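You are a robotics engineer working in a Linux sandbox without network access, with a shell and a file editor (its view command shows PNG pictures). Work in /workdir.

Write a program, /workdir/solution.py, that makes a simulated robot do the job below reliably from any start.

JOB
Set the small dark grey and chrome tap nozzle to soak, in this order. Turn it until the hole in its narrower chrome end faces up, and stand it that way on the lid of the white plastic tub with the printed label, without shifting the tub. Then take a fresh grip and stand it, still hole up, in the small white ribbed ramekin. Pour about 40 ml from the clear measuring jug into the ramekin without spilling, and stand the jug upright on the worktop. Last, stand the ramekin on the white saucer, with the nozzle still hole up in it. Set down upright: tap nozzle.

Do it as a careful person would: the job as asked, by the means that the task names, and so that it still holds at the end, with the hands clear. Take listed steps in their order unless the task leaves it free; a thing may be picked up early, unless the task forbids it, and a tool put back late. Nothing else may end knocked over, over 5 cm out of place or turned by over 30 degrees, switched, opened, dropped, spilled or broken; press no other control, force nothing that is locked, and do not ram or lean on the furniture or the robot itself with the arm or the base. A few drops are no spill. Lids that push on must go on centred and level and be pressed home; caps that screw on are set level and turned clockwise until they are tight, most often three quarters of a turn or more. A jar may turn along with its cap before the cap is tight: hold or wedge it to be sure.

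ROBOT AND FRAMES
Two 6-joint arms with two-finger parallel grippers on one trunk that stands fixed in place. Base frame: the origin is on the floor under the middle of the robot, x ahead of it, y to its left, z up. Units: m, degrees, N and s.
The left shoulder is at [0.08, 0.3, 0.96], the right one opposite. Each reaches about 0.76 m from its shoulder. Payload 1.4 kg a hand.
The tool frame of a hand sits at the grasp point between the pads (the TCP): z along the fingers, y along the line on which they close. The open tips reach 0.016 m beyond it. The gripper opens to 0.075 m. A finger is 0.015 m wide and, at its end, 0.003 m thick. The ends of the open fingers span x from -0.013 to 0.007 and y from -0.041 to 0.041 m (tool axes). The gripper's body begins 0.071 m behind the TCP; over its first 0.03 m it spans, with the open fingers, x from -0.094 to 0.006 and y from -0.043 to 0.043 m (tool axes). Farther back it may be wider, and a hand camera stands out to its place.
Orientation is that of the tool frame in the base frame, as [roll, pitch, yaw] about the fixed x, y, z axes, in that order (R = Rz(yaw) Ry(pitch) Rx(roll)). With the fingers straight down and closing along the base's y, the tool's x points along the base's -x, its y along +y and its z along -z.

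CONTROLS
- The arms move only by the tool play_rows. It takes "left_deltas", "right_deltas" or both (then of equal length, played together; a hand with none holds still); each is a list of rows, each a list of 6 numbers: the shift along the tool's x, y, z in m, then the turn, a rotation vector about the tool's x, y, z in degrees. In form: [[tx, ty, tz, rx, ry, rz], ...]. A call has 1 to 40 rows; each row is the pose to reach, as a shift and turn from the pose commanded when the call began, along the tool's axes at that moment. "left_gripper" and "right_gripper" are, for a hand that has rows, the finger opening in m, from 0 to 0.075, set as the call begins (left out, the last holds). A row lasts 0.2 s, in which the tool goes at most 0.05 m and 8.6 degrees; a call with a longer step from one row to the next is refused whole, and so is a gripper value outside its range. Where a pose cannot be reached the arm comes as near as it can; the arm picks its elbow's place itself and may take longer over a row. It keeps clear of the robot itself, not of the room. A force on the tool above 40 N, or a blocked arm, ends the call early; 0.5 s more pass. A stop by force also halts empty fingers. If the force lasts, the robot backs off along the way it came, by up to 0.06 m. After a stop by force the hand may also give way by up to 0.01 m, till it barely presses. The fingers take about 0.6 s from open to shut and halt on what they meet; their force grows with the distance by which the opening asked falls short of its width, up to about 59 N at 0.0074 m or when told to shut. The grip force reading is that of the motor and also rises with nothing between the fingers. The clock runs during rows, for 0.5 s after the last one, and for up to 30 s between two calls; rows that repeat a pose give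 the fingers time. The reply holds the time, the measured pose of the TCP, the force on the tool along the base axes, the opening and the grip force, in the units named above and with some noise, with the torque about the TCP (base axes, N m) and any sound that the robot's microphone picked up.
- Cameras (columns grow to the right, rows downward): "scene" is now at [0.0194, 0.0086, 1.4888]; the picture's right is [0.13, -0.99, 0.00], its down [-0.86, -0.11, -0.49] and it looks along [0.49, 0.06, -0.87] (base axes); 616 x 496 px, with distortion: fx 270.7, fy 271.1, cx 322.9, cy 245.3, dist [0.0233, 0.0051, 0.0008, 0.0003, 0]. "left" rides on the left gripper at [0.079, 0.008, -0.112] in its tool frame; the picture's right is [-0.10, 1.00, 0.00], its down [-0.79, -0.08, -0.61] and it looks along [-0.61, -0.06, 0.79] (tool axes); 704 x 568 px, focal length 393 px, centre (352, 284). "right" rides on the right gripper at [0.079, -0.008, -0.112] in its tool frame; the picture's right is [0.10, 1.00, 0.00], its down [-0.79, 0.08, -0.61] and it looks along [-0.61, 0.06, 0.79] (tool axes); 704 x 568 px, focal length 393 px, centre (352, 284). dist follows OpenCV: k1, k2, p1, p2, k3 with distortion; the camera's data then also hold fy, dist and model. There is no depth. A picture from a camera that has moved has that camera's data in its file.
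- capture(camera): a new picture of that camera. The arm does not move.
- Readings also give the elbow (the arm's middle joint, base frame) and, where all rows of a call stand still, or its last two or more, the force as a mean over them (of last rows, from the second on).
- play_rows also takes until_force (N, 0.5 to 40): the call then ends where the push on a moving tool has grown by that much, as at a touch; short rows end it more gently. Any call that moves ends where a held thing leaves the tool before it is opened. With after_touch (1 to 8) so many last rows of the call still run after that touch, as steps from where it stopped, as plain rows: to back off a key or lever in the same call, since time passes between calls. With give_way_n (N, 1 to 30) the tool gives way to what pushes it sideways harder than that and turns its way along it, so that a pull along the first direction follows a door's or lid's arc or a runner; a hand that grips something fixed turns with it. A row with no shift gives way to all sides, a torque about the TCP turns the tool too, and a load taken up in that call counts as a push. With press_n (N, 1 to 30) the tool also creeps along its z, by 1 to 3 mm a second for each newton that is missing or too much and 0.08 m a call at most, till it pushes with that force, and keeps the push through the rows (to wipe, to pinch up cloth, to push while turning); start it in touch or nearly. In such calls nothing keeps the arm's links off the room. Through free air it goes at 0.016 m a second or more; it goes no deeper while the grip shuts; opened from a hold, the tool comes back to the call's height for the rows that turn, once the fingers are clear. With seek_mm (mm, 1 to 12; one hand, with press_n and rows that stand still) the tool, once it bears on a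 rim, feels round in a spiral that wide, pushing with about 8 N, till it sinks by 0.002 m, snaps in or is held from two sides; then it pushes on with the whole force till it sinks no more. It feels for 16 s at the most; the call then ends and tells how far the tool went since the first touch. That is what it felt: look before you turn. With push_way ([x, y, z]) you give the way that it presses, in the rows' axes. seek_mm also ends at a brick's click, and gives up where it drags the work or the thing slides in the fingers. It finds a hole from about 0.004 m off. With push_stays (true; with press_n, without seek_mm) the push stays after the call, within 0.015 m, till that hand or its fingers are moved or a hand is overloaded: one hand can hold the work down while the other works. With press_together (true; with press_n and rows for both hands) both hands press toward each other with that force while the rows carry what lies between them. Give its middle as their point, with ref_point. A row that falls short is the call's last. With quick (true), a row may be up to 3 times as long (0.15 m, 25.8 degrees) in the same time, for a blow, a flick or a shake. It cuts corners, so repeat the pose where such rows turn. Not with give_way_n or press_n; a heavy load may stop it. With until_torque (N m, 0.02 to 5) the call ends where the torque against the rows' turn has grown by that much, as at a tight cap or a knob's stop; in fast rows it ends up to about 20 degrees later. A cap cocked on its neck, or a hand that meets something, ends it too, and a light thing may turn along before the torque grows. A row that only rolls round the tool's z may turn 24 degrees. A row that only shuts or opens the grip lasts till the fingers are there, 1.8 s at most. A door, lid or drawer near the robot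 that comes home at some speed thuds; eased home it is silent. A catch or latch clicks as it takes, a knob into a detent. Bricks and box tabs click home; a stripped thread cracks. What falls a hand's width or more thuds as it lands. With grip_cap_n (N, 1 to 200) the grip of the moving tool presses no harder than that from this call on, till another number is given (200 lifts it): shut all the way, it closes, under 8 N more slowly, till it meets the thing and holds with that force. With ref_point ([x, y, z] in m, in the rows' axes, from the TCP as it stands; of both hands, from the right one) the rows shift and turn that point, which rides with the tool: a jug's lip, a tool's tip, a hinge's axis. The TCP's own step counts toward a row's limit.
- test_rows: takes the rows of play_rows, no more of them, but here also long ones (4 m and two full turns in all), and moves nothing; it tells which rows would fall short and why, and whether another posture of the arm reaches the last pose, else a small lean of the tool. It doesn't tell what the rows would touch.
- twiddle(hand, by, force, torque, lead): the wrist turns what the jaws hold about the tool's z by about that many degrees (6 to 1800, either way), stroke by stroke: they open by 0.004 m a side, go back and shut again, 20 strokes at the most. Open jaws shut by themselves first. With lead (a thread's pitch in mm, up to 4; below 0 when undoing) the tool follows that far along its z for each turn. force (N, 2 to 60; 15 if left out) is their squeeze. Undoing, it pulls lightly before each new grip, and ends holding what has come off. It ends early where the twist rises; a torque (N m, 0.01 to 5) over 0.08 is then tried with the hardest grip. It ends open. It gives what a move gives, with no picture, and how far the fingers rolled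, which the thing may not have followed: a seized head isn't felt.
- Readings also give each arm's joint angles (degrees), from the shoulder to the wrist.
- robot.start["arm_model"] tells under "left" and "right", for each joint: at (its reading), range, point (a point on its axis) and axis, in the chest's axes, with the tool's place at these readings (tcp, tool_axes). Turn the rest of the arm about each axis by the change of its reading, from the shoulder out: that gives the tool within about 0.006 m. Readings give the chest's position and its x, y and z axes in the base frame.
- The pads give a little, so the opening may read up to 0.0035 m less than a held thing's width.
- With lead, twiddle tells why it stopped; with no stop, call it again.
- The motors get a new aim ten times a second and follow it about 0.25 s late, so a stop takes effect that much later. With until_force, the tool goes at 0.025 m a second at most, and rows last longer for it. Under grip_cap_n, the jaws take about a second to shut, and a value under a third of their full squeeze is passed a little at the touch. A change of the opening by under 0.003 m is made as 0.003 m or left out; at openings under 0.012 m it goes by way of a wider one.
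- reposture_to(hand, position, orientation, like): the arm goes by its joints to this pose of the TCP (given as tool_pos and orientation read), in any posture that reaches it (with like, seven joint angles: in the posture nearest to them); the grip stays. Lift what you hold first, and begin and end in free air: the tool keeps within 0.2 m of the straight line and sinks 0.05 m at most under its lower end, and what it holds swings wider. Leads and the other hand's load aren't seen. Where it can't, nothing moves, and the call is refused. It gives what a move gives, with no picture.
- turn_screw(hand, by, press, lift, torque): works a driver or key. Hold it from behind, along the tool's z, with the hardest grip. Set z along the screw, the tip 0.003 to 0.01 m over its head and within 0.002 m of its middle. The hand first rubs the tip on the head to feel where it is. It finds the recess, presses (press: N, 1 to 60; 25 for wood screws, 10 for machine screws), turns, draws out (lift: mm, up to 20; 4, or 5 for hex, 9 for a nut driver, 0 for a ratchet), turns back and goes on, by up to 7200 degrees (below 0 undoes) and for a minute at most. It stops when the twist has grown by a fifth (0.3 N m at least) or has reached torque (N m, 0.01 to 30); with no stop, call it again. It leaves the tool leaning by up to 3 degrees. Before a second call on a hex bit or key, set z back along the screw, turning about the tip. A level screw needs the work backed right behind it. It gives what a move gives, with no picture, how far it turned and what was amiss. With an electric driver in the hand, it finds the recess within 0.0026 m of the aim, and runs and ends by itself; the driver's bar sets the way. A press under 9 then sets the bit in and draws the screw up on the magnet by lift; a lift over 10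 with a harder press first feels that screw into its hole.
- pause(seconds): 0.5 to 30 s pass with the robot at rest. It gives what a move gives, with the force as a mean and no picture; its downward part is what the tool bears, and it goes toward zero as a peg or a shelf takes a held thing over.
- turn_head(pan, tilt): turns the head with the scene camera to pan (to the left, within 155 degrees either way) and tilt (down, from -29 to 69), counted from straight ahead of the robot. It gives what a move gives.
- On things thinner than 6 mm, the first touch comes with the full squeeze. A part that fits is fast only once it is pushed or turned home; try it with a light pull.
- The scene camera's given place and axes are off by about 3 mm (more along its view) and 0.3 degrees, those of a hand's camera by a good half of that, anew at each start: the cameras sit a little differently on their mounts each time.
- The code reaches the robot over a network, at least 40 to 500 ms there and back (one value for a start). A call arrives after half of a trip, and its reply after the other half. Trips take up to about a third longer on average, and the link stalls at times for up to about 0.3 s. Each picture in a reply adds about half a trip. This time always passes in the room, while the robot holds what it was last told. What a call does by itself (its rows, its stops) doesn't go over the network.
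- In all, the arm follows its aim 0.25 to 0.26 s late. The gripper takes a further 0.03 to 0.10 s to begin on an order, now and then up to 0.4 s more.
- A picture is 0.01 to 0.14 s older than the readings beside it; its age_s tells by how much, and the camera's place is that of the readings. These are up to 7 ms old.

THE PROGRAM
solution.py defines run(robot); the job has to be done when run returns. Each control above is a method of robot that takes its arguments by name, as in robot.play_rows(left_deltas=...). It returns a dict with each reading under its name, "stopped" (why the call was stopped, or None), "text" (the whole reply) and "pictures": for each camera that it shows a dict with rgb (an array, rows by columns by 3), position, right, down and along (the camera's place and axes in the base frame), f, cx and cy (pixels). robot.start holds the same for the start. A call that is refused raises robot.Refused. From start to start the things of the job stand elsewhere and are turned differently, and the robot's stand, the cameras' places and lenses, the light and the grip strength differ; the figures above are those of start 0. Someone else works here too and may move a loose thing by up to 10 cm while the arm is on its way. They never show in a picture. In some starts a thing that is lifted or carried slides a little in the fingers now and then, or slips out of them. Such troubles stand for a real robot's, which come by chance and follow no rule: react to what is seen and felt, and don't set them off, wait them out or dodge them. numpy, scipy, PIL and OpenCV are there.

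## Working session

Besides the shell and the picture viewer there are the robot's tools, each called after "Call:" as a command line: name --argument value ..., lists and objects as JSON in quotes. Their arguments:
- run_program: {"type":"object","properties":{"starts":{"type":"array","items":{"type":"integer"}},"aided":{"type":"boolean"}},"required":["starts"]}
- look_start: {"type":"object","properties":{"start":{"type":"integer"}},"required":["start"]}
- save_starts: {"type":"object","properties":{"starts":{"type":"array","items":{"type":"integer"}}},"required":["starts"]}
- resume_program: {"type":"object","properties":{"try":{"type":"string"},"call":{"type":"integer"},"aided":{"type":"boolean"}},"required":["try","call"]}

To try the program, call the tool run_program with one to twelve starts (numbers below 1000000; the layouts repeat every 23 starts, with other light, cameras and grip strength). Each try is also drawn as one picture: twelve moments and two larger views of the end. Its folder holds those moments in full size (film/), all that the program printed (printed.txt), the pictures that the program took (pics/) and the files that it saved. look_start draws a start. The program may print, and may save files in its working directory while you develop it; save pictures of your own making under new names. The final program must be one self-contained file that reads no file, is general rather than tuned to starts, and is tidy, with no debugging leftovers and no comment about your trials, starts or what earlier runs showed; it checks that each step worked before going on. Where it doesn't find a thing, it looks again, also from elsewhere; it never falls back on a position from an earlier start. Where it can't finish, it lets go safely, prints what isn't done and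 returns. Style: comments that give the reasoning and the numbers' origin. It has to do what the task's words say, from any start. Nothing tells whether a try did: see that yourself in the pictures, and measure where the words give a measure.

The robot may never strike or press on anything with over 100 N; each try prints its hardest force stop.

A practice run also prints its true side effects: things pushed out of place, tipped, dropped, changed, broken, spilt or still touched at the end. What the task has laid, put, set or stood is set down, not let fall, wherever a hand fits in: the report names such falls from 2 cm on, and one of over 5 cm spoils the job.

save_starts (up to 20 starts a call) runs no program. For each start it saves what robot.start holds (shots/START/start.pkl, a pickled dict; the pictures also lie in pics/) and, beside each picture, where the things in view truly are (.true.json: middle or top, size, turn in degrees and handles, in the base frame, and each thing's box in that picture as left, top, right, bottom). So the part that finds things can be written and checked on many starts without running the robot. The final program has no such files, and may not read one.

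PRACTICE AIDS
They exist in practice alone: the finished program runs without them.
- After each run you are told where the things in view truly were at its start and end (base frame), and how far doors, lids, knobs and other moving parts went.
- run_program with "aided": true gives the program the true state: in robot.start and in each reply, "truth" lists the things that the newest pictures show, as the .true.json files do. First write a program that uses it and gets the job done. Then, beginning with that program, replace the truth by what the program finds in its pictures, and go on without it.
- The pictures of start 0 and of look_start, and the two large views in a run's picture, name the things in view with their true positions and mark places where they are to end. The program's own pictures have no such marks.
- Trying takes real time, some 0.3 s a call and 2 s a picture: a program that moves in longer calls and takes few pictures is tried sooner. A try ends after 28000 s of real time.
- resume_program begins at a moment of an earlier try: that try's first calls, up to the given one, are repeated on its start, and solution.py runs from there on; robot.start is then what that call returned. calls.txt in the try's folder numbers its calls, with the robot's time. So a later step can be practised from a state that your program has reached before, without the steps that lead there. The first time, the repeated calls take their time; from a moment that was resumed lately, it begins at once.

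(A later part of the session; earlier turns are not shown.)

```bash
cd /workdir && cat src/p5_motion.py
```

```text
# ---------------------------------------------------------------- moving
# The joints are springs with friction, so a command has to lead the posture that is wanted:
# by the load's torque over the stiffness, by the friction in the direction of travel, and by
# whatever else the last move showed. Both figures were fitted to commands against readings.

STIFFNESS = np.array([80, 80, 80, 10, 10, 10])  # N m a radian
FRICTION = np.array([0.16, 0.15, 0.42, 0.36, 0.14, 0.24]) * DEG
FRICTION_BY_REACH = np.array([0, 1.2, 0, 0, 0, 0]) * DEG  # more for each metre that the wrist is out
BRISK, CALM, GENTLE = (0.03, 6 * DEG), (0.012, 3 * DEG), (0.004, 1.5 * DEG)  # the most that a row goes
PARKED = np.array([-85, -10, 85, 70, 90, 0]) * DEG  # swung outward, out of the head's view
ALOFT = WORKTOP + 0.2  # a hand above this clears the jug, the tallest thing about
OTHER = {"left": "right", "right": "left"}


Taken = namedtuple("Taken", "pose floor opening width")  # where a load stood; the finger gap before and after


class Trouble(Exception):
    """A step did not work out; the text tells why."""


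def paced(path, pace):
    """Rows along a path of poses, which speed up and slow down smoothly."""
    steps = difference(path[1:], path[:-1])
    costs = np.maximum(np.linalg.norm(steps[:, :3], axis=1) / pace[0], np.linalg.norm(steps[:, 3:], axis=1) / pace[1])
    walked = np.append(0, np.cumsum(costs + 1e-9))
    ramp = min(3, int(walked[-1]))  # rows of speeding up, and as many of slowing down
    count = int(np.ceil(walked[-1])) + ramp
    speeds = np.minimum(np.minimum(np.arange(1, count + 1), np.arange(count, 0, -1)), ramp + 1)
    places = np.interp(np.cumsum(speeds) / speeds.sum() * walked[-1], walked, np.arange(len(path)))
    before = np.minimum(places.astype(int), len(steps) - 1)
    return nudge(path[before], steps[before] * (places - before)[:, None])


def apart(body, other):
    """The least distance between two sets of balls; the first may be a stack of sets."""
    (centres, radii), (places, sizes) = body, other
    least = np.inf
    for place, size in zip(places, sizes):
        least = np.minimum(least, (np.linalg.norm(centres - place, axis=-1) - radii).min(-1) - size)
    return least


def raised_by(height, pose):
    return shift(np.asarray(height, float)[..., None] * Z) @ pose


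def drawn_back(distance, tool):
    return tool @ shift(-np.asarray(distance, float)[..., None] * Z)


def cheapest_way(cost, start, goal):
    """The chain of neighbouring cells with the least sum of costs, as rows of indices; and that sum."""
    total = np.full(cost.shape, np.inf)
    total[goal] = 0
    for _ in range(2 * sum(cost.shape)):
        total = np.minimum(total, minimum_filter(total, 3) + cost)
    steps = np.stack(grid(*[[-1, 0, 1]] * cost.ndim), -1)
    chain = [start]
    while 0 < total[tuple(chain[-1])] < np.inf:
        near = np.clip(chain[-1] + steps, 0, np.array(cost.shape) - 1)
        chain.append(near[total[tuple(near.T)].argmin()])
    return np.array(chain), total[start]


class Rig:
    """The robot, moved in true poses: the world model turns them into what the arms should read."""

    def __init__(self, robot):
        self.robot = robot
        self.readings = dict(robot.start)
        self.world = World({hand: inverse(self.read(hand)) @ View(hand, robot.start["pictures"][hand]).given
                            for hand in SIDE})
        self.aim = {hand: self.q(hand) for hand in SIDE}  # the last command, as joint angles
        self.heading = {hand: np.zeros(6) for hand in SIDE}  # the way that each joint last went
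        self.rest = {hand: np.zeros(6) for hand in SIDE}  # the lead that load and friction don't explain
        self.held = {}  # hand: (name of the thing, its pose in the tool frame)
        self.taken = {}  # hand: how its load was taken

    def call(self, control, **arguments):
        """Use a control. Raises Trouble if the call is stopped or a load is lost."""
        reply = getattr(self.robot, control)(**arguments)
        self.readings.update(reply)
        stopped = reply.get("stopped")
        for hand in SIDE:
            if stopped and hand + "_deltas" in arguments:
                self.aim[hand] = self.q(hand)  # a stop makes the measured pose the command
                self.heading[hand], self.rest[hand] = np.zeros((2, 6))
            if hand in self.held and self.gap(hand) < self.taken[hand].width / 2:
                below = self.load(hand)
                name, _ = self.held.pop(hand)
                self.world.put(name, [*below[:2, 3], azimuth_of(below[:3, 0])])
                raise Trouble(f"the {name} slipped out of the {hand} hand")
        if stopped:
            raise Trouble(f"a move was stopped: {stopped}")
        return reply

    def q(self, hand):
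        return np.array(self.readings[hand + "_joint angles"])[JOINTS] * DEG

    def gap(self, hand):
        return self.readings[hand + "_finger_gap"]

    def read(self, hand):
        angles = np.array(self.readings[hand + "_orientation"]) * DEG
        return shift(self.readings[hand + "_tool_pos"]) @ spin(Z, angles[2]) @ spin(Y, angles[1]) @ spin(X, angles[0])

    def tool(self, hand):
        return self.world.arm(hand, self.q(hand))[0]

    def load(self, hand):
        """The pose of what a hand holds."""
        return self.tool(hand) @ self.held[hand][1]

    # ---- rows

    def give(self, hand, q):
        """The lead that each joint needs for each newton of the load's weight."""
        name, hold = self.held[hand]
        nearby = q[..., None, :] + 1e-4 * np.vstack([np.zeros(6), np.eye(6)])
        heights = origin(forward(hand, nearby)[0] @ hold @ shift(WEIGHTS[name][1] * Z))[..., 2]
        return (heights[..., 1:] - heights[..., :1]) / 1e-4 / STIFFNESS

    def sag(self, hand, q):
        return WEIGHTS[self.held[hand][0]][0] * self.give(hand, q) if hand in self.held else 0 * q

    def command(self, hand, aims, pace, gap=None):
        """Play rows through the given aims. Rows count from the last command, so that is kept track of."""
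        path = forward(hand, np.vstack([self.aim[hand], aims]))[0]
        base, rows = path[0], paced(path, pace)
        for first in range(0, len(rows), 40):
            deltas = inverse(base) @ rows[first:first + 40]
            arguments = {hand + "_deltas": np.hstack([origin(deltas), rotvec_of(deltas) / DEG]).tolist()}
            if gap is not None:
                arguments[hand + "_gripper"] = gap
            base = base @ deltas[-1]
            self.aim[hand] = aims[-1] if first + 40 >= len(rows) else backward(hand, base)[0]
            self.call("play_rows", **arguments)

    def play(self, hand, way, pace, gap=None, learn=True):
        """Run through joint readings. `learn` takes the miss at the end into the lead of the next move."""
        last = way[-1] - np.vstack([self.q(hand), way])[-6:][0]
        self.heading[hand] = np.where(np.abs(last) > 0.1 * DEG, np.sign(last), self.heading[hand])
        reach = np.linalg.norm((forward(hand, way[-1])[1][2] - arm_base(hand))[:2])
        friction = (FRICTION + FRICTION_BY_REACH * reach) * self.heading[hand]
        self.command(hand, way + self.sag(hand, way) + friction + self.rest[hand], pace, gap)
        if learn:  # only a part of it, as friction scatters
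            self.rest[hand] = self.rest[hand] + 0.6 * (way[-1] - self.q(hand))

    def follow(self, hand, path, pace=CALM, **options):
        if self.world.ease(hand, path).min() < -DEG:
            raise Trouble(f"the {hand} arm can't reach where it has to")
        self.play(hand, self.world.readings_for(hand, path)[0], pace, **options)

    def slide(self, hand, goal, pace=CALM, **options):
        """Go straight to a pose."""
        self.follow(hand, blend(self.tool(hand), goal, 9)[1:], pace, **options)

    def settle(self, hand, goal, within=0.002, tries=3):
        """Correct what sag and friction leave of the way to a pose."""
        for _ in range(tries):
            miss = difference(goal, self.tool(hand))
            if np.linalg.norm(miss[:3]) < within and np.linalg.norm(miss[3:]) < within / 0.1:
                break
            self.slide(hand, goal, GENTLE)

    def grip(self, hand, gap, force=200):
        self.call("play_rows", **{hand + "_deltas": [[0.0] * 6] * 2, hand + "_gripper": gap, "grip_cap_n": force})

    # ---- keeping clear

    def body(self, hand, q, gap, load=None):
        """An arm with its hand and load, as the centres and radii of balls."""
        tool, joints = self.world.arm(hand, q)
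        parts = hand_balls(gap)
        if load:
            name, hold = load
            parts = np.vstack([parts, np.column_stack([carry(hold, LOADS[name][:, :3]), LOADS[name][:, 3]])])
        centres, radii = arm_balls(joints)
        return np.concatenate([carry(tool, parts[:, :3]), centres], -2), np.append(parts[:, 3], radii)

    def parked(self, hand):
        return np.abs(self.q(hand) - PARKED).max() < 10 * DEG

    def room(self, hand, q, gap, load=None, ignore=()):
        """How far an arm at the readings q stays from the things, the worktop and the other arm."""
        body = self.body(hand, q, gap, load)
        room = self.world.room(*body, ignore)
        other = OTHER[hand]
        if not self.parked(other):
            room = np.minimum(room, apart(body, self.body(other, self.q(other), self.gap(other), self.held.get(other))))
        return room

    def comfort(self, hand, poses, gap, wanted, ignore=(), load=None):
        """1 for poses with 15 degrees left at each joint and the wanted room; below 0 for impossible ones."""
        score = np.minimum(self.world.ease(hand, poses) / (15 * DEG), 1.0)
        able = score > 0
        if able.any():
            room = self.room(hand, self.world.readings_for(hand, poses[able])[0], gap, load, ignore)
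            score[able] = np.minimum(score[able], room / wanted)
        return score

    # ---- ways through the room

    def go(self, hand, ways, pace, gap=None, wide=0.03):
        """Take the first of several ways that keeps `wide` clear, but for its ends, or else the clearest."""
        best = np.inf, None
        for way in ways:
            room = self.room(hand, way, max(self.gap(hand), gap or 0), self.held.get(hand))
            gone = np.append(0, np.cumsum(np.abs(np.diff(way, axis=0)).max(1)))
            wanted = np.minimum(wide, np.minimum(room[0] + 0.06 * gone, room[-1] + 0.06 * (gone[-1] - gone)))
            lack = (wanted - room).max()
            if lack < best[0]:
                best = lack, way
            if lack < 0.004:
                break
        if best[0] > 0.75 * wide:
            raise Trouble(f"the {hand} arm finds no clear way")
        self.play(hand, best[1], pace, gap)

    def tipped_back(self, hand, q, height):
        """The posture with the shoulder tipped back until the hand and its load are above a height."""
        postures = q - np.arange(0, max(q[1] - LOWEST[1] - 8 * DEG, DEG), 2 * DEG)[:, None] * np.eye(6)[1]
        centres, radii = self.body(hand, postures, OPEN, self.held.get(hand))
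        lowest = (centres[..., 2] - radii)[:, :-6].min(-1)  # the last six balls are the arm's
        return postures[np.argmax(np.minimum(lowest, height))]

    def swing(self, hand, goal, pace=BRISK, gap=None):
        """Go by the joints to a posture, lifting the arm over whatever is in the way."""
        def ways(start):
            for height in (0, *(ALOFT + np.arange(-0.1, 0.11, 0.04))):
                corners = [start, self.tipped_back(hand, start, height), self.tipped_back(hand, goal, height), goal]
                yield np.vstack([np.linspace(a, b, 20) for a, b in zip(corners, corners[1:]) if (a != b).any()])

        self.rest[hand] = np.zeros(6)
        self.go(hand, ways(self.q(hand)), pace, gap)

    def travel(self, hand, goal, pace=BRISK, gap=None):
        self.swing(hand, self.world.readings_for(hand, goal)[0], pace, gap)

    def route(self, hand, load, start, goal, ignore=()):
        """A way for an upright load between two poses, round things rather than over them. Also its cost."""
        whole = difference(goal, start)
        count = int(np.ceil(max(np.linalg.norm(whole[:3]) / 0.02, np.linalg.norm(whole[3:]) / (10 * DEG), 1)))
        sideways = level(azimuth_of(whole[:3]) + np.pi / 2)

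        def poses(along, aside, up, twist):  # in cells of 2 cm, 1.5 cm and 10 degrees
            off = np.column_stack([0.02 * (aside - 6)[:, None] * sideways + 0.015 * up[:, None] * Z, (twist - 3)[:, None] * 10 * DEG * Z])
            return nudge(nudge(start, along[:, None] / count * whole), off) @ inverse(load[1])

        shape = count + 1, 13, 8, 7
        _, aside, up, twist = cells = grid(*map(np.arange, shape))
        comfort = self.comfort(hand, poses(*cells), 0.01, 0.03, ["worktop", *ignore], load)
        cost = 1 + 2.5 * up + 0.1 * (np.abs(aside - 6) + np.abs(twist - 3)) + 100 * (1 - comfort) ** 2
        cost[comfort < 0.1] = np.inf
        chain, total = cheapest_way(cost.reshape(shape), (0, 6, 0, 3), (count, 6, 0, 3))
        chain = np.pad(chain, [(2, 2), (0, 0)], "edge")
        return poses(*gaussian_filter1d(chain.astype(float), 0.6, 0, mode="nearest").T), total

    def ferry(self, hand, goal, ignore=()):
        path, cost = self.route(hand, self.held[hand], self.load(hand), goal, ignore)
        if not np.isfinite(cost):
            raise Trouble(f"there is no clear way for the {self.held[hand][0]}")
        self.follow(hand, path)

    def park(self, hand):
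        if not self.parked(hand):
            self.swing(hand, PARKED)

    # ---- taking and setting down

    def take(self, hand, name, widths, force, hold=None):
        """Shut the fingers on a part whose width should read between two figures."""
        opening = self.gap(hand)
        self.grip(hand, 0.0, force)
        if DEBUG: print('gap', self.gap(hand), SHOW(name))
        if not widths[0] <= self.gap(hand) <= widths[1]:
            self.grip(hand, opening)
            raise Trouble(f"the fingers missed the {name}")
        pose = self.world.pose(name)
        self.taken[hand] = Taken(pose, self.world.floor.pop(name), opening, self.gap(hand))
        self.held[hand] = name, inverse(self.tool(hand)) @ pose if hold is None else hold

    def lift(self, hand, height):
        """Raise a load straight up to a height above where it stood."""
        goal = raised_by(self.taken[hand].pose[2, 3] + height - self.load(hand)[2, 3], self.tool(hand))
        self.slide(hand, goal, GENTLE)
        self.settle(hand, goal, 0.004, 2)

    def set_down(self, hand, place, floor):
        """Lower a load till it stands, which it should in the pose `place`, and let go of it."""
        name, hold = self.held[hand]
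        goal = place @ inverse(hold)
        self.slide(hand, raised_by(0.022, goal))
        self.settle(hand, raised_by(0.022, goal), 0.004)
        self.slide(hand, raised_by(0.012, goal), GENTLE)
        self.settle(hand, raised_by(0.012, goal), 0.0025, 2)
        self.slide(hand, goal, GENTLE, learn=False)
        # The force readings are too rough to feel the touch. But the arm is soft, so it stays behind
        # once the load stands. Easing its lead presses straight down, where a lower aim would shove.
        for _ in range(6):
            above = self.load(hand)[2, 3] - place[2, 3]
            q = self.world.readings_for(hand, raised_by(above, goal))[0]
            give = self.give(hand, q)
            self.play(hand, q[None] - 0.005 * give / (STIFFNESS * give ** 2).sum(), GENTLE, learn=False)
            if DEBUG: print('   press', (origin(self.load(hand)) - origin(place)) * 1e3, round(above * 1e3, 1))
            if self.load(hand)[2, 3] - place[2, 3] > above - 0.0015:
                break
        else:
            raise Trouble(f"the {name} met nothing to stand on")
        if above > 0.012:
            raise Trouble(f"something is in the {name}'s way")
        # Slacken the arm first, or it would spring when the fingers open.
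        stood = self.load(hand)
        del self.held[hand]
        self.heading[hand], self.rest[hand] = np.zeros((2, 6))
        self.play(hand, self.q(hand)[None], GENTLE, learn=False)
        self.grip(hand, self.taken[hand].opening + 0.004)
        if DEBUG: print('stood', origin(stood), angle_between(stood[:3, 2], Z) / DEG, SHOW(name))
        self.world.put(name, [*stood[:2, 3], azimuth_of(stood[:3, 0])], floor)
        self.withdraw(hand)

    def withdraw(self, hand, distance=0.05):
        """Take the hand off a thing: back along the fingers or upward, whichever way is clearest."""
        tool = self.tool(hand)
        ways = unit(-tool[:3, 2] + np.array([0, 0.5, 1, 3, 30])[:, None] * Z)
        paths = shift(ways[:, None] * np.linspace(0, distance, 9)[1:, None]) @ tool
        able = np.cumprod(self.world.ease(hand, paths) > 0, -1).sum(-1)
        room = self.room(hand, self.world.readings_for(hand, paths)[0], self.gap(hand), self.held.get(hand))
        best = np.argmax(0.002 * able + np.minimum(room, 0.004).mean(-1) - 0.0003 * np.arange(len(ways)))
        if DEBUG and best: print('   withdraw', best, able, np.minimum(room, 0.004).mean(-1) * 1e3)
        if able[best]:
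            self.follow(hand, paths[best, :able[best]])

    # ---- pictures

    def view(self, camera):
        """A new picture, with the robot's own parts and its loads masked out."""
        view = View(camera, self.call("capture", camera=camera)["pictures"][camera])
        view.q = None if camera == "scene" else self.q(camera)
        view.pose = self.world.camera(view, self.world.x)
        for hand in SIDE:
            tool, joints = self.world.arm(hand, self.q(hand))
            parts = [carry(tool, part) for part in hand_parts(self.gap(hand))]
            if hand != camera:
                cube = 0.045 * np.stack(grid([-1, 1], [-1, 1], [-1, 1]), -1)
                chain = [arm_base(hand), *joints, origin(tool @ shift([-0.044, 0, -0.11]))]
                parts += [np.vstack([a + cube, b + cube]) for a, b in zip(chain, chain[1:])]
            for part in parts:
                view.free &= 1 - view.cover(part, 5)
        view.with_loads = view.free.copy()
        for hand, (name, _) in self.held.items():
            view.free &= 1 - view.cover(carry(self.load(hand), BODIES[name][::4]), 8)
        return view

    def vantages(self, hand, target, distance, pitch, azimuth=None):
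        """Tool poses whose camera looks at a point, and how far each is from the one asked for."""
        if azimuth is None:
            azimuth = azimuth_of(target - arm_base(hand))
        aside, steeper, farther = grid(np.arange(-60, 61, 15) * DEG, np.arange(-18, 37, 6) * DEG, [0, 0.04, 0.08, 0.14])
        ray = np.array([-0.3, 0, 0.954])  # the middle of the picture's part that the fingers leave free
        eye = origin(self.world.mounts[hand]) + (distance + farther[:, None]) * ray
        poses = shift(target) @ pointing(azimuth + aside, pitch + steeper) @ shift(-eye)
        return poses, 0.3 * np.abs(aside) + np.abs(steeper) + 2.5 * farther

    def look(self, hand, target, distance, pitch=25 * DEG, azimuth=None):
        """Bring a hand's camera before a point and take a picture."""
        poses, cost = self.vantages(hand, target, distance, pitch, azimuth)
        comfort = self.comfort(hand, poses, OPEN, 0.07, load=self.held.get(hand))
        if comfort.max() < 0.3:
            raise Trouble(f"the {hand} hand can't get a view")
        best = poses[np.argmin(cost + 10 * np.maximum(0.5 - comfort, 0))]
        self.travel(hand, best, *((CALM, None) if hand in self.held else (BRISK, OPEN)))
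        return self.view(hand)
```

```bash
cd /workdir && cat src/p6_nozzle.py src/p7_jug.py
```

```text
# ---------------------------------------------------------------- keeping track of the white things

WORK_AREA = np.array([0.6, -0.05, WORKTOP]), (0.3, 0.52)  # middle and half widths of the worktop within reach
MOVED = 0.13  # someone may shift a thing by 10 cm


def seat(world, name):
    """The middle of the surface on which a white thing bears another."""
    return world.where(name) + SEATS[name] * Z


def survey(rig, names):
    """Seek things with the head, the idle arms being out of its view."""
    world = rig.world
    for hand in set(SIDE) - set(rig.held):
        rig.park(hand)
    for pan, tilt in ((0, 52), (-15, 44), (15, 44)):
        rig.call("turn_head", pan=pan, tilt=tilt)
        view = rig.view("scene")
        seen = world.see(view)
        names = [name for name in names if not seen.get(name)]
        for name in names:
            world.floor.pop(name, None)
        names = [name for name in names if name == "jug" or not find_white(world, view, name, *WORK_AREA)]
        world.see(view)
        if "jug" in names:
            place, rim, _ = find_jug(world, view, *WORK_AREA)
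            if DEBUG: print('jug', place, rim, _, SHOW('jug'))
            if rim > 0.68:  # chance lines reach 0.6
                world.put("jug", place)
                names.remove("jug")
        if not names:
            return
    raise Trouble("can't find the " + " or the ".join(names))


def spot(rig, view, name):
    """Whether a picture shows a white thing, at its place or moved from it."""
    world = rig.world
    return (world.see(view).get(name)
            or find_white(world, view, name, world.where(name), MOVED) and world.see(view).get(name))


def visit(rig, hand, name, distance=0.25, pitch=25 * DEG):
    """Have a close look at a white thing, wherever it is by now. Returns the picture."""
    for _ in range(3):
        before = rig.world.where(name)
        view = rig.look(hand, before + RINGS[name][-1][1] / 2 * Z, distance, pitch)
        if not spot(rig, view, name):
            survey(rig, [name])
        elif np.linalg.norm(rig.world.where(name) - before) < 0.04:
            return view
    raise Trouble(f"can't get a clear view of the {name}")


def prepare(rig):
    """Clear the head's view, find the white things, and learn how each camera sits."""
    for hand in SIDE:
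        rig.play(hand, np.linspace(rig.q(hand), rig.tipped_back(hand, rig.q(hand), ALOFT), 9), BRISK, OPEN)
        rig.park(hand)
    survey(rig, ["bowl", "saucer", "tub", "ramekin", "jug"])  # the large ones first: they could pass for a small one
    for hand in SIDE:
        rig.world.see_fingers(View(hand, rig.call("capture", camera=hand)["pictures"][hand]), rig.gap(hand))


def orient(rig, hand):
    """Learn an arm's errors from a wide view: among several things, one that was moved can't mislead."""
    world = rig.world
    slot = world.slot[hand, "joints"]
    for distance in (0.38, 0.44, 0.34):
        if world.covariance[slot[3], slot[3]] < (1.5 * DEG) ** 2:
            return
        names = ["tub", "saucer", "bowl" if hand == "right" else "ramekin"]
        world.see(rig.look(hand, np.mean([world.where(name) for name in names], 0), distance, 30 * DEG))


def in_place(rig, hand, name):
    """Check from where the hand is that nobody has moved a thing; the head looks if the hand can't."""
    world = rig.world
    before = world.where(name)
    for camera in (hand, "scene"):
        seen = world.see(rig.view(camera), name)
        there = seen.get(name, seen.get(world.host) if name == "nozzle" else None)
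        if DEBUG and (not there or not all(seen.values())): print('  confirm', name, camera, seen, (world.where(name) - before)[:2] * 1e3)
        if np.linalg.norm(world.where(name) - before) > 0.015:
            return False
        if there:
            return True
    return there is None  # hidden from both: then only the touch will tell


def reach_for(rig, hand, name, grip, gap, back):
    """Bring the open hand to a grip on a thing; back(distance, pose) tells the way that it comes."""
    world = rig.world
    rig.travel(hand, back(0.05, world.pose(name) @ grip), gap=gap)
    if not in_place(rig, hand, name):
        raise Trouble(f"the {name} is not where it was")
    for distance in (0.03, 0.0):
        goal = back(distance, world.pose(name) @ grip)
        rig.slide(hand, goal, GENTLE)
        rig.settle(hand, goal, tries=2)
    if DEBUG: d = difference(goal, rig.tool(hand)); print('  at', d[:3] * 1e3, d[3:] / DEG, world.pose(name)[:3, 3], SHOW(name))


def put_back(rig, hand):
    """Set a load down where it was taken, or on the nearest free spot if something stands there by now."""
    name, hold = rig.held[hand]
    place, floor = rig.taken[hand][:2]
    if name == "nozzle":
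        rig.travel(hand, drawn_back(0.04, place @ inverse(hold)), CALM)
    else:
        offsets = places_about(np.zeros(3), 0.08, 0.01)
        places = shift(offsets) @ place
        comfort = rig.comfort(hand, places @ inverse(hold), HANDLE_GAP, 0.015, ["worktop"], (name, hold))
        place = places[np.argmax(np.minimum(comfort, 0.6) - 3 * np.linalg.norm(offsets, axis=1))]
        rig.ferry(hand, raised_by(CARRIED, place))
    rig.set_down(hand, place, floor)


# ---------------------------------------------------------------- the nozzle

NOZZLE_GAP = 0.044  # 6 mm to spare on each side of the thread
THREAD = shift(0.047 * Z)  # where the pads take the nozzle


def nozzle_grip(around, pitch, roll):
    """A grip on the thread, in the nozzle's frame. The tips reach 6 mm past the nozzle's axis."""
    return THREAD @ pointing(around, pitch, roll) @ shift(-0.01 * Z)


def locate_nozzle(rig, hand):
    """Find the nozzle in or on one of the white things, the likeliest first. Returns the picture."""
    world = rig.world
    world.floor.pop("nozzle", None)
    hosts = dict.fromkeys([world.host or "bowl", "bowl", "tub", "ramekin", "saucer"])
    for host, distance, pitch in [(host, *look) for host in hosts for look in ((0.22, 20 * DEG), (0.2, 2 * DEG))]:
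        view = visit(rig, hand, host, distance, pitch)
        world.host = host
        half = {"bowl": 0.024, "tub": 0.04, "ramekin": 0.02, "saucer": 0.04}[host]
        found = [(*find_nozzle(world, view, seat(world, host), half, lying), lying) for lying in (False, True)]
        if DEBUG: print('nozzle', host, [round(f[0], 2) for f in found])
        fits, place, world.lying = max(found, key=lambda entry: entry[0])
        if fits > FOUND:
            world.put("nozzle", place, seat(world, host)[2])
            world.see(view, "nozzle")
            return view
    raise Trouble("can't find the nozzle")


def standing_poses(rig, hand, point, grips):
    """For each grip that points along x, the best tool pose to stand the nozzle at a point, and its comfort."""
    # The nozzle may lean a little as it is let go, if that eases the wrist: it topples only from 35 degrees.
    sides, leans = grid(np.arange(-180, 180, 6) * DEG, np.array([0, 3, 6]) * DEG)
    feet = raised_by(0.018 * np.sin(leans), shift(point) @ spin(Z, sides))
    poses = feet @ spin(Y, leans) @ grips[:, None]
    ways = np.stack([poses, raised_by(0.05, poses), drawn_back(0.03, poses)], -3)
    comfort = np.minimum(rig.comfort(hand, ways[..., 1:, :, :], NOZZLE_GAP, 0.02, ["nozzle"]).min(-1),
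                         rig.comfort(hand, poses, NOZZLE_GAP, 0.008, ["nozzle"]))
    aside = np.abs(wrap(sides - azimuth_of(point - arm_base(hand))))
    best = np.argmax(comfort - 0.1 * aside - 3 * leans, -1)
    return poses[np.arange(len(best)), best], comfort[np.arange(len(best)), best]


def plan_nozzle(rig, hand, point):
    """A grip that suits both taking the nozzle and standing it at a point.

    Returns its comfort, the grip to come with, and the grip as it will be once the jaws have shut.
    """
    world = rig.world
    # In the bowl the hand can only slant with its slim camera side toward the wall, hence both rolls.
    pitch, roll = grid(np.arange(40, 96, 5) * DEG, [0, np.pi]) if world.lying else grid(np.arange(20, 61, 5) * DEG, [0])
    stand = standing_poses(rig, hand, point, nozzle_grip(0 * pitch, pitch, roll))[1]
    if world.lying:  # the jaws turn it into line as they shut, so the hand may come a little askew
        around, skew = grid(np.arange(-42, 43, 3) * DEG, np.array([0, -10, 10]) * DEG)
    else:
        around, skew = grid(np.arange(-180, 180, 10) * DEG, [0.0])
    nozzle = world.pose("nozzle")
    grips = nozzle_grip(around, pitch[:, None], roll[:, None])
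    poses = spin(Z, skew, origin(nozzle @ THREAD)) @ nozzle @ grips
    take = rig.comfort(hand, drawn_back([0, 0.025, 0.05], poses[..., None, :, :]), NOZZLE_GAP, 0.004, ["nozzle"]).min(-1)
    aside = around if world.lying else wrap(azimuth_of(poses[..., :3, 2]) - azimuth_of(origin(nozzle) - arm_base(hand)))
    cost = np.abs(skew) + 0.1 * np.abs(aside) + 0.2 * np.abs(pitch - 35 * DEG)[:, None]
    comfort = np.minimum(take, stand[:, None])
    k, n = np.unravel_index(np.argmax(comfort - cost), cost.shape)
    if DEBUG: print('plan', pitch[k] / DEG, roll[k] / DEG, around[n] / DEG, skew[n] / DEG, take[k, n], stand[k])
    return comfort[k, n], inverse(nozzle) @ poses[k, n], grips[k, n]


def check_nozzle_hold(rig, hand):
    """Measure how the nozzle sits in the fingers, which may change while it is carried."""
    view = rig.view(hand)
    hold = rig.held[hand][1]
    view.free = view.with_loads
    tool = rig.tool(hand)

    def pose(z):
        return tool @ nudge(hold @ THREAD, z) @ inverse(THREAD)

    def traces(z):
        points, normals, kind, contrast = outline_of("nozzle", view, pose(z))
        clear = sample(view.free, view.project(carry(pose(z), points))) > 0
        return [Trace("nozzle", view, lambda z: view.project(carry(pose(z), points[clear])),
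                      normals[clear], kind, contrast, 2.0)]

    # It can't leave the pads' plane. Only if it isn't about where it was gripped is it sought farther.
    for slide, swing, reaches in ((0.0015, 1 * DEG, (8, 5, 3)), (0.004, 6 * DEG, (24, 14, 8, 4, 3))):
        spread = np.array([slide, 0.001, slide, DEG, swing, DEG])
        z, _, support = fit(traces, np.zeros(6), np.diag(spread ** 2), reaches)
        if DEBUG: print('  hold', z[:3] * 1e3, z[3:] / DEG, support)
        if share(support, "nozzle", 40) > (SEEN if swing < 2 * DEG else FOUND):
            rig.held[hand] = "nozzle", inverse(tool) @ pose(z)
            break
    if DEBUG: print('  est', origin(rig.load(hand) @ shift(0.029 * Z)), angle_between(rig.load(hand)[:3, 2], Z) / DEG, SHOW('nozzle'))


def stand_nozzle(rig, target):
    """Take the nozzle from where it is, and stand it hole up on the tub or in the ramekin."""
    world, hand = rig.world, "right"
    rig.park("left")
    orient(rig, hand)
    visit(rig, hand, target)
    locate_nozzle(rig, hand)
    if world.lying and target != "tub":  # the grip that turns it up would not fit into the ramekin
        stand_nozzle(rig, "tub")
    comfort, grip, aligned = plan_nozzle(rig, hand, seat(world, target))
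    if comfort < 0.1:
        raise Trouble("no grip on the nozzle can be reached")
    reach_for(rig, hand, "nozzle", grip, NOZZLE_GAP, drawn_back)
    rig.take(hand, "nozzle", (0.028, 0.035), 40, inverse(aligned))
    rig.withdraw(hand, 0.04) if world.lying else rig.lift(hand, 0.03)

    def standing():
        grip = inverse(rig.held[hand][1])
        grip = spin(Z, -azimuth_of(grip[:3, 2])) @ grip
        return standing_poses(rig, hand, seat(world, target), grip[None])[0][0]

    for _ in range(3):
        rig.travel(hand, raised_by(0.05, standing()), CALM)
        check_nozzle_hold(rig, hand)
        if in_place(rig, hand, target):
            break
        visit(rig, hand, target)
    else:
        raise Trouble(f"the {target} won't stay put")
    world.host, world.lying = target, False
    rig.set_down(hand, standing() @ rig.held[hand][1], seat(world, target)[2])
    if DEBUG: print('left', SHOW('nozzle', target))
    locate_nozzle(rig, hand)
    if world.host != target or world.lying:
        raise Trouble("the nozzle didn't stay standing")


def keep_nozzle_up(rig):
    """See that the nozzle stands hole up in the ramekin, and stand it there again if not. Returns a picture of it."""
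    view = locate_nozzle(rig, "right")
    if rig.world.host == "ramekin" and not rig.world.lying:
        return view
    stand_nozzle(rig, "ramekin")
    return visit(rig, "right", "ramekin")
# ---------------------------------------------------------------- the jug

HANDLE_GAP, WALL_GAP = 0.03, 0.022
# The jaws take the handle's bar from the side, one finger passing between it and the jug. The
# finger's slanting back has to stay under the handle's bridge, and the camera above the worktop:
# that leaves a pitch of about 65 degrees, 6 cm up the bar.
HANDLE_GRIP = shift([0.094, 0, 0.06]) @ pointing(-90 * DEG, 65 * DEG) @ shift(-0.01 * Z)
CARRIED = 0.02  # how high a full vessel is carried: it would land upright if it slipped
LIP_HEIGHT = WORKTOP + 0.072  # 2.6 cm above the ramekin's rim, and just above the nozzle
DRY_TILT = 48 * DEG  # up to this tilt the jug keeps half a litre


def wall_grip(radius, top, around, way, pitch, depth=0.02):
    """A pinch on the wall of a round vessel, in its frame; `way` is 1 or -1 for the way that the hand faces."""
    # A finger is a wedge of 48 degrees. Where it crosses the rim, its middle is put on the wall.
    ahead = depth * (np.tan(pitch) - np.tan(48 * DEG - pitch)) / 2
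    tip = np.stack(np.broadcast_arrays(radius, way * ahead, top - depth), -1)
    return spin(Z, around) @ shift(tip) @ pointing(way * np.pi / 2, pitch) @ shift(-0.016 * Z)


def landing(world, heading):
    """Where the stream is to enter the ramekin: it runs along the gap beside the nozzle, where that is wider."""
    middle, nozzle = world.where("ramekin"), world.where("nozzle")
    aside = level(heading + np.pi / 2)
    off = ((nozzle - middle) * aside).sum(-1, keepdims=True)
    return middle + aside * (off - np.where(off > -0.002, 1, -1) * (RAMEKIN_INSIDE + 0.014)) / 2


def pouring(world, heading, tilt):
    """The jug's poses for pouring toward an azimuth: it tilts about its lip, as low as its foot allows."""
    heading, tilt = np.broadcast_arrays(heading, tilt)
    # The stream lands 0 to 1 cm ahead of the lip. While nothing can run, the jug keeps farther off.
    back = 0.01 + 0.07 * np.clip(1 - tilt / DRY_TILT, 0, 1)
    lip = landing(world, heading) + (LIP_HEIGHT - WORKTOP) * Z - back[..., None] * level(heading)
    poses = shift(lip) @ spin(Z, heading + np.pi) @ spin(Y, -tilt) @ shift(-LIP)
    foot = origin(poses @ shift(-JUG_FOOT * X))[..., 2]
    return raised_by(np.maximum(WORKTOP + CARRIED - foot, 0), poses)


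def plan_pour(rig, hand, grip):
    """The best azimuth to pour toward with a grip, and its comfort."""
    headings = np.arange(-180, 180, 6) * DEG
    poses = pouring(rig.world, headings[:, None], np.arange(0, 91, 10) * DEG) @ grip
    comfort = rig.comfort(hand, poses, 0.01, 0.015, ["jug"], ("jug", inverse(grip))).min(-1)
    natural = azimuth_of(rig.world.where("ramekin") - arm_base(hand)) + azimuth_of(grip[:3, 2])
    best = np.argmax(comfort - 0.2 * np.abs(wrap(headings - natural)))
    return headings[best], comfort[best]


def locate_jug(rig, hand):
    """Find how the jug stands and is turned. Its spout is faint, so two views have to agree."""
    world = rig.world
    turns = []
    for aside in np.array([-15, 25, -45, 5, 50, -30]) * DEG:
        before = world.where("jug")
        view = rig.look(hand, before + JUG_HEIGHT * Z, 0.22, 15 * DEG, azimuth_of(before - arm_base(hand)) + aside)
        world.see(view)
        place, rim, spout = find_jug(world, view, before, MOVED)
        if DEBUG: print('  jug', place[:2], place[2] / DEG, rim, spout, SHOW('jug'))
        if rim < FOUND:
            survey(rig, ["jug"])
            continue
        if np.linalg.norm(place[:2] - before[:2]) > 0.02:
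            turns = []
        if not turns or abs(wrap(place[2] - world.x[world.slot["jug"]][2])) > 6 * DEG:
            world.put("jug", place)
        world.see(view, "jug")
        if spout > 0.5:
            if any(abs(wrap(place[2] - earlier)) < 6 * DEG for earlier in turns):
                return
            turns.append(place[2])
    raise Trouble("can't make out the jug's spout")


def handle_comfort(rig, hand, poses):
    """How well the hand can take the jug by its handle and lift it, in each of these poses."""
    tools = poses @ HANDLE_GRIP
    ways = np.stack([tools, drawn_back(0.05, tools), raised_by(CARRIED, tools)], -3)
    return rig.comfort(hand, ways, HANDLE_GAP, 0.015, ["jug"]).min(-1)


def plan_turn(rig, hand):
    """A pinch on the jug's rim and a turn that brings the handle to the hand, or as near as one stroke can."""
    world = rig.world
    jug = world.pose("jug")
    turns = np.arange(-180, 181, 5) * DEG
    value = np.minimum(handle_comfort(rig, hand, jug @ spin(Z, turns)), 1.0)
    side = azimuth_of(origin(jug) - arm_base(hand)) + 100 * DEG  # the middle of the turns that suit the arm
    left = np.abs(wrap(azimuth_of(jug[:3, 0]) + turns - side))
    around, way, pitch = grid(np.arange(-140, 141, 10) * DEG, [-1, 1], np.array([24, 40]) * DEG)
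    grips = wall_grip(JUG_RADIUS - 0.002, JUG_HEIGHT, around, way, pitch)
    tools = (jug @ spin(Z, turns)) @ grips[:, None]
    able = rig.comfort(hand, raised_by([0.0, 0.03], tools[..., None, :, :]), WALL_GAP, 0.02, ["jug"]).min(-1)
    handle = carry(raised_by(0.01, jug @ spin(Z, turns)), HANDLE)
    able = np.minimum(able, world.room(handle, 0.01, ["jug"]) / 0.01)
    middle = len(turns) // 2
    for half in (able[:, middle:], able[:, middle::-1]):  # a stroke is as good as its worst part
        half[:] = np.minimum.accumulate(half, 1)
    score = np.minimum(able, 0.6) + 0.5 * np.clip(value, 0, 1) - 0.3 * left - 0.05 * np.abs(turns) - 0.5 * pitch[:, None]
    score[(able < 0.25) | (np.abs(around) < 40 * DEG)[:, None]] = -np.inf  # the handle is in the way there
    k, n = np.unravel_index(np.argmax(score), score.shape)
    if DEBUG: print('turn', around[k] / DEG, way[k], pitch[k] / DEG, turns[n] / DEG, able[k, n], value[n], left[n] / DEG)
    if not np.isfinite(score[k, n]) or n == middle:
        raise Trouble("the jug's handle can't be turned toward the hand")
    return grips[k], turns[n]


def turn_jug(rig, hand):
    """Pinch the jug's rim, lift it a little and turn it on the spot."""
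    world = rig.world
    grip, angle = plan_turn(rig, hand)
    reach_for(rig, hand, "jug", grip, WALL_GAP, raised_by)
    start = world.pose("jug")
    rig.take(hand, "jug", (0.0015, 0.008), 200)
    rig.lift(hand, 0.015)
    rig.follow(hand, raised_by(0.015, start @ spin(Z, np.linspace(0, angle, 24)) @ grip))
    rig.set_down(hand, start @ spin(Z, angle), WORKTOP)


def take_jug(rig, hand):
    world = rig.world
    orient(rig, hand)
    for _ in range(5):
        locate_jug(rig, hand)
        if handle_comfort(rig, hand, world.pose("jug")) > 0.6:
            reach_for(rig, hand, "jug", HANDLE_GRIP, HANDLE_GAP, drawn_back)
            rig.take(hand, "jug", (0.005, 0.013), 200)
            return
        turn_jug(rig, hand)
    raise Trouble("the jug's handle stays out of reach")
```

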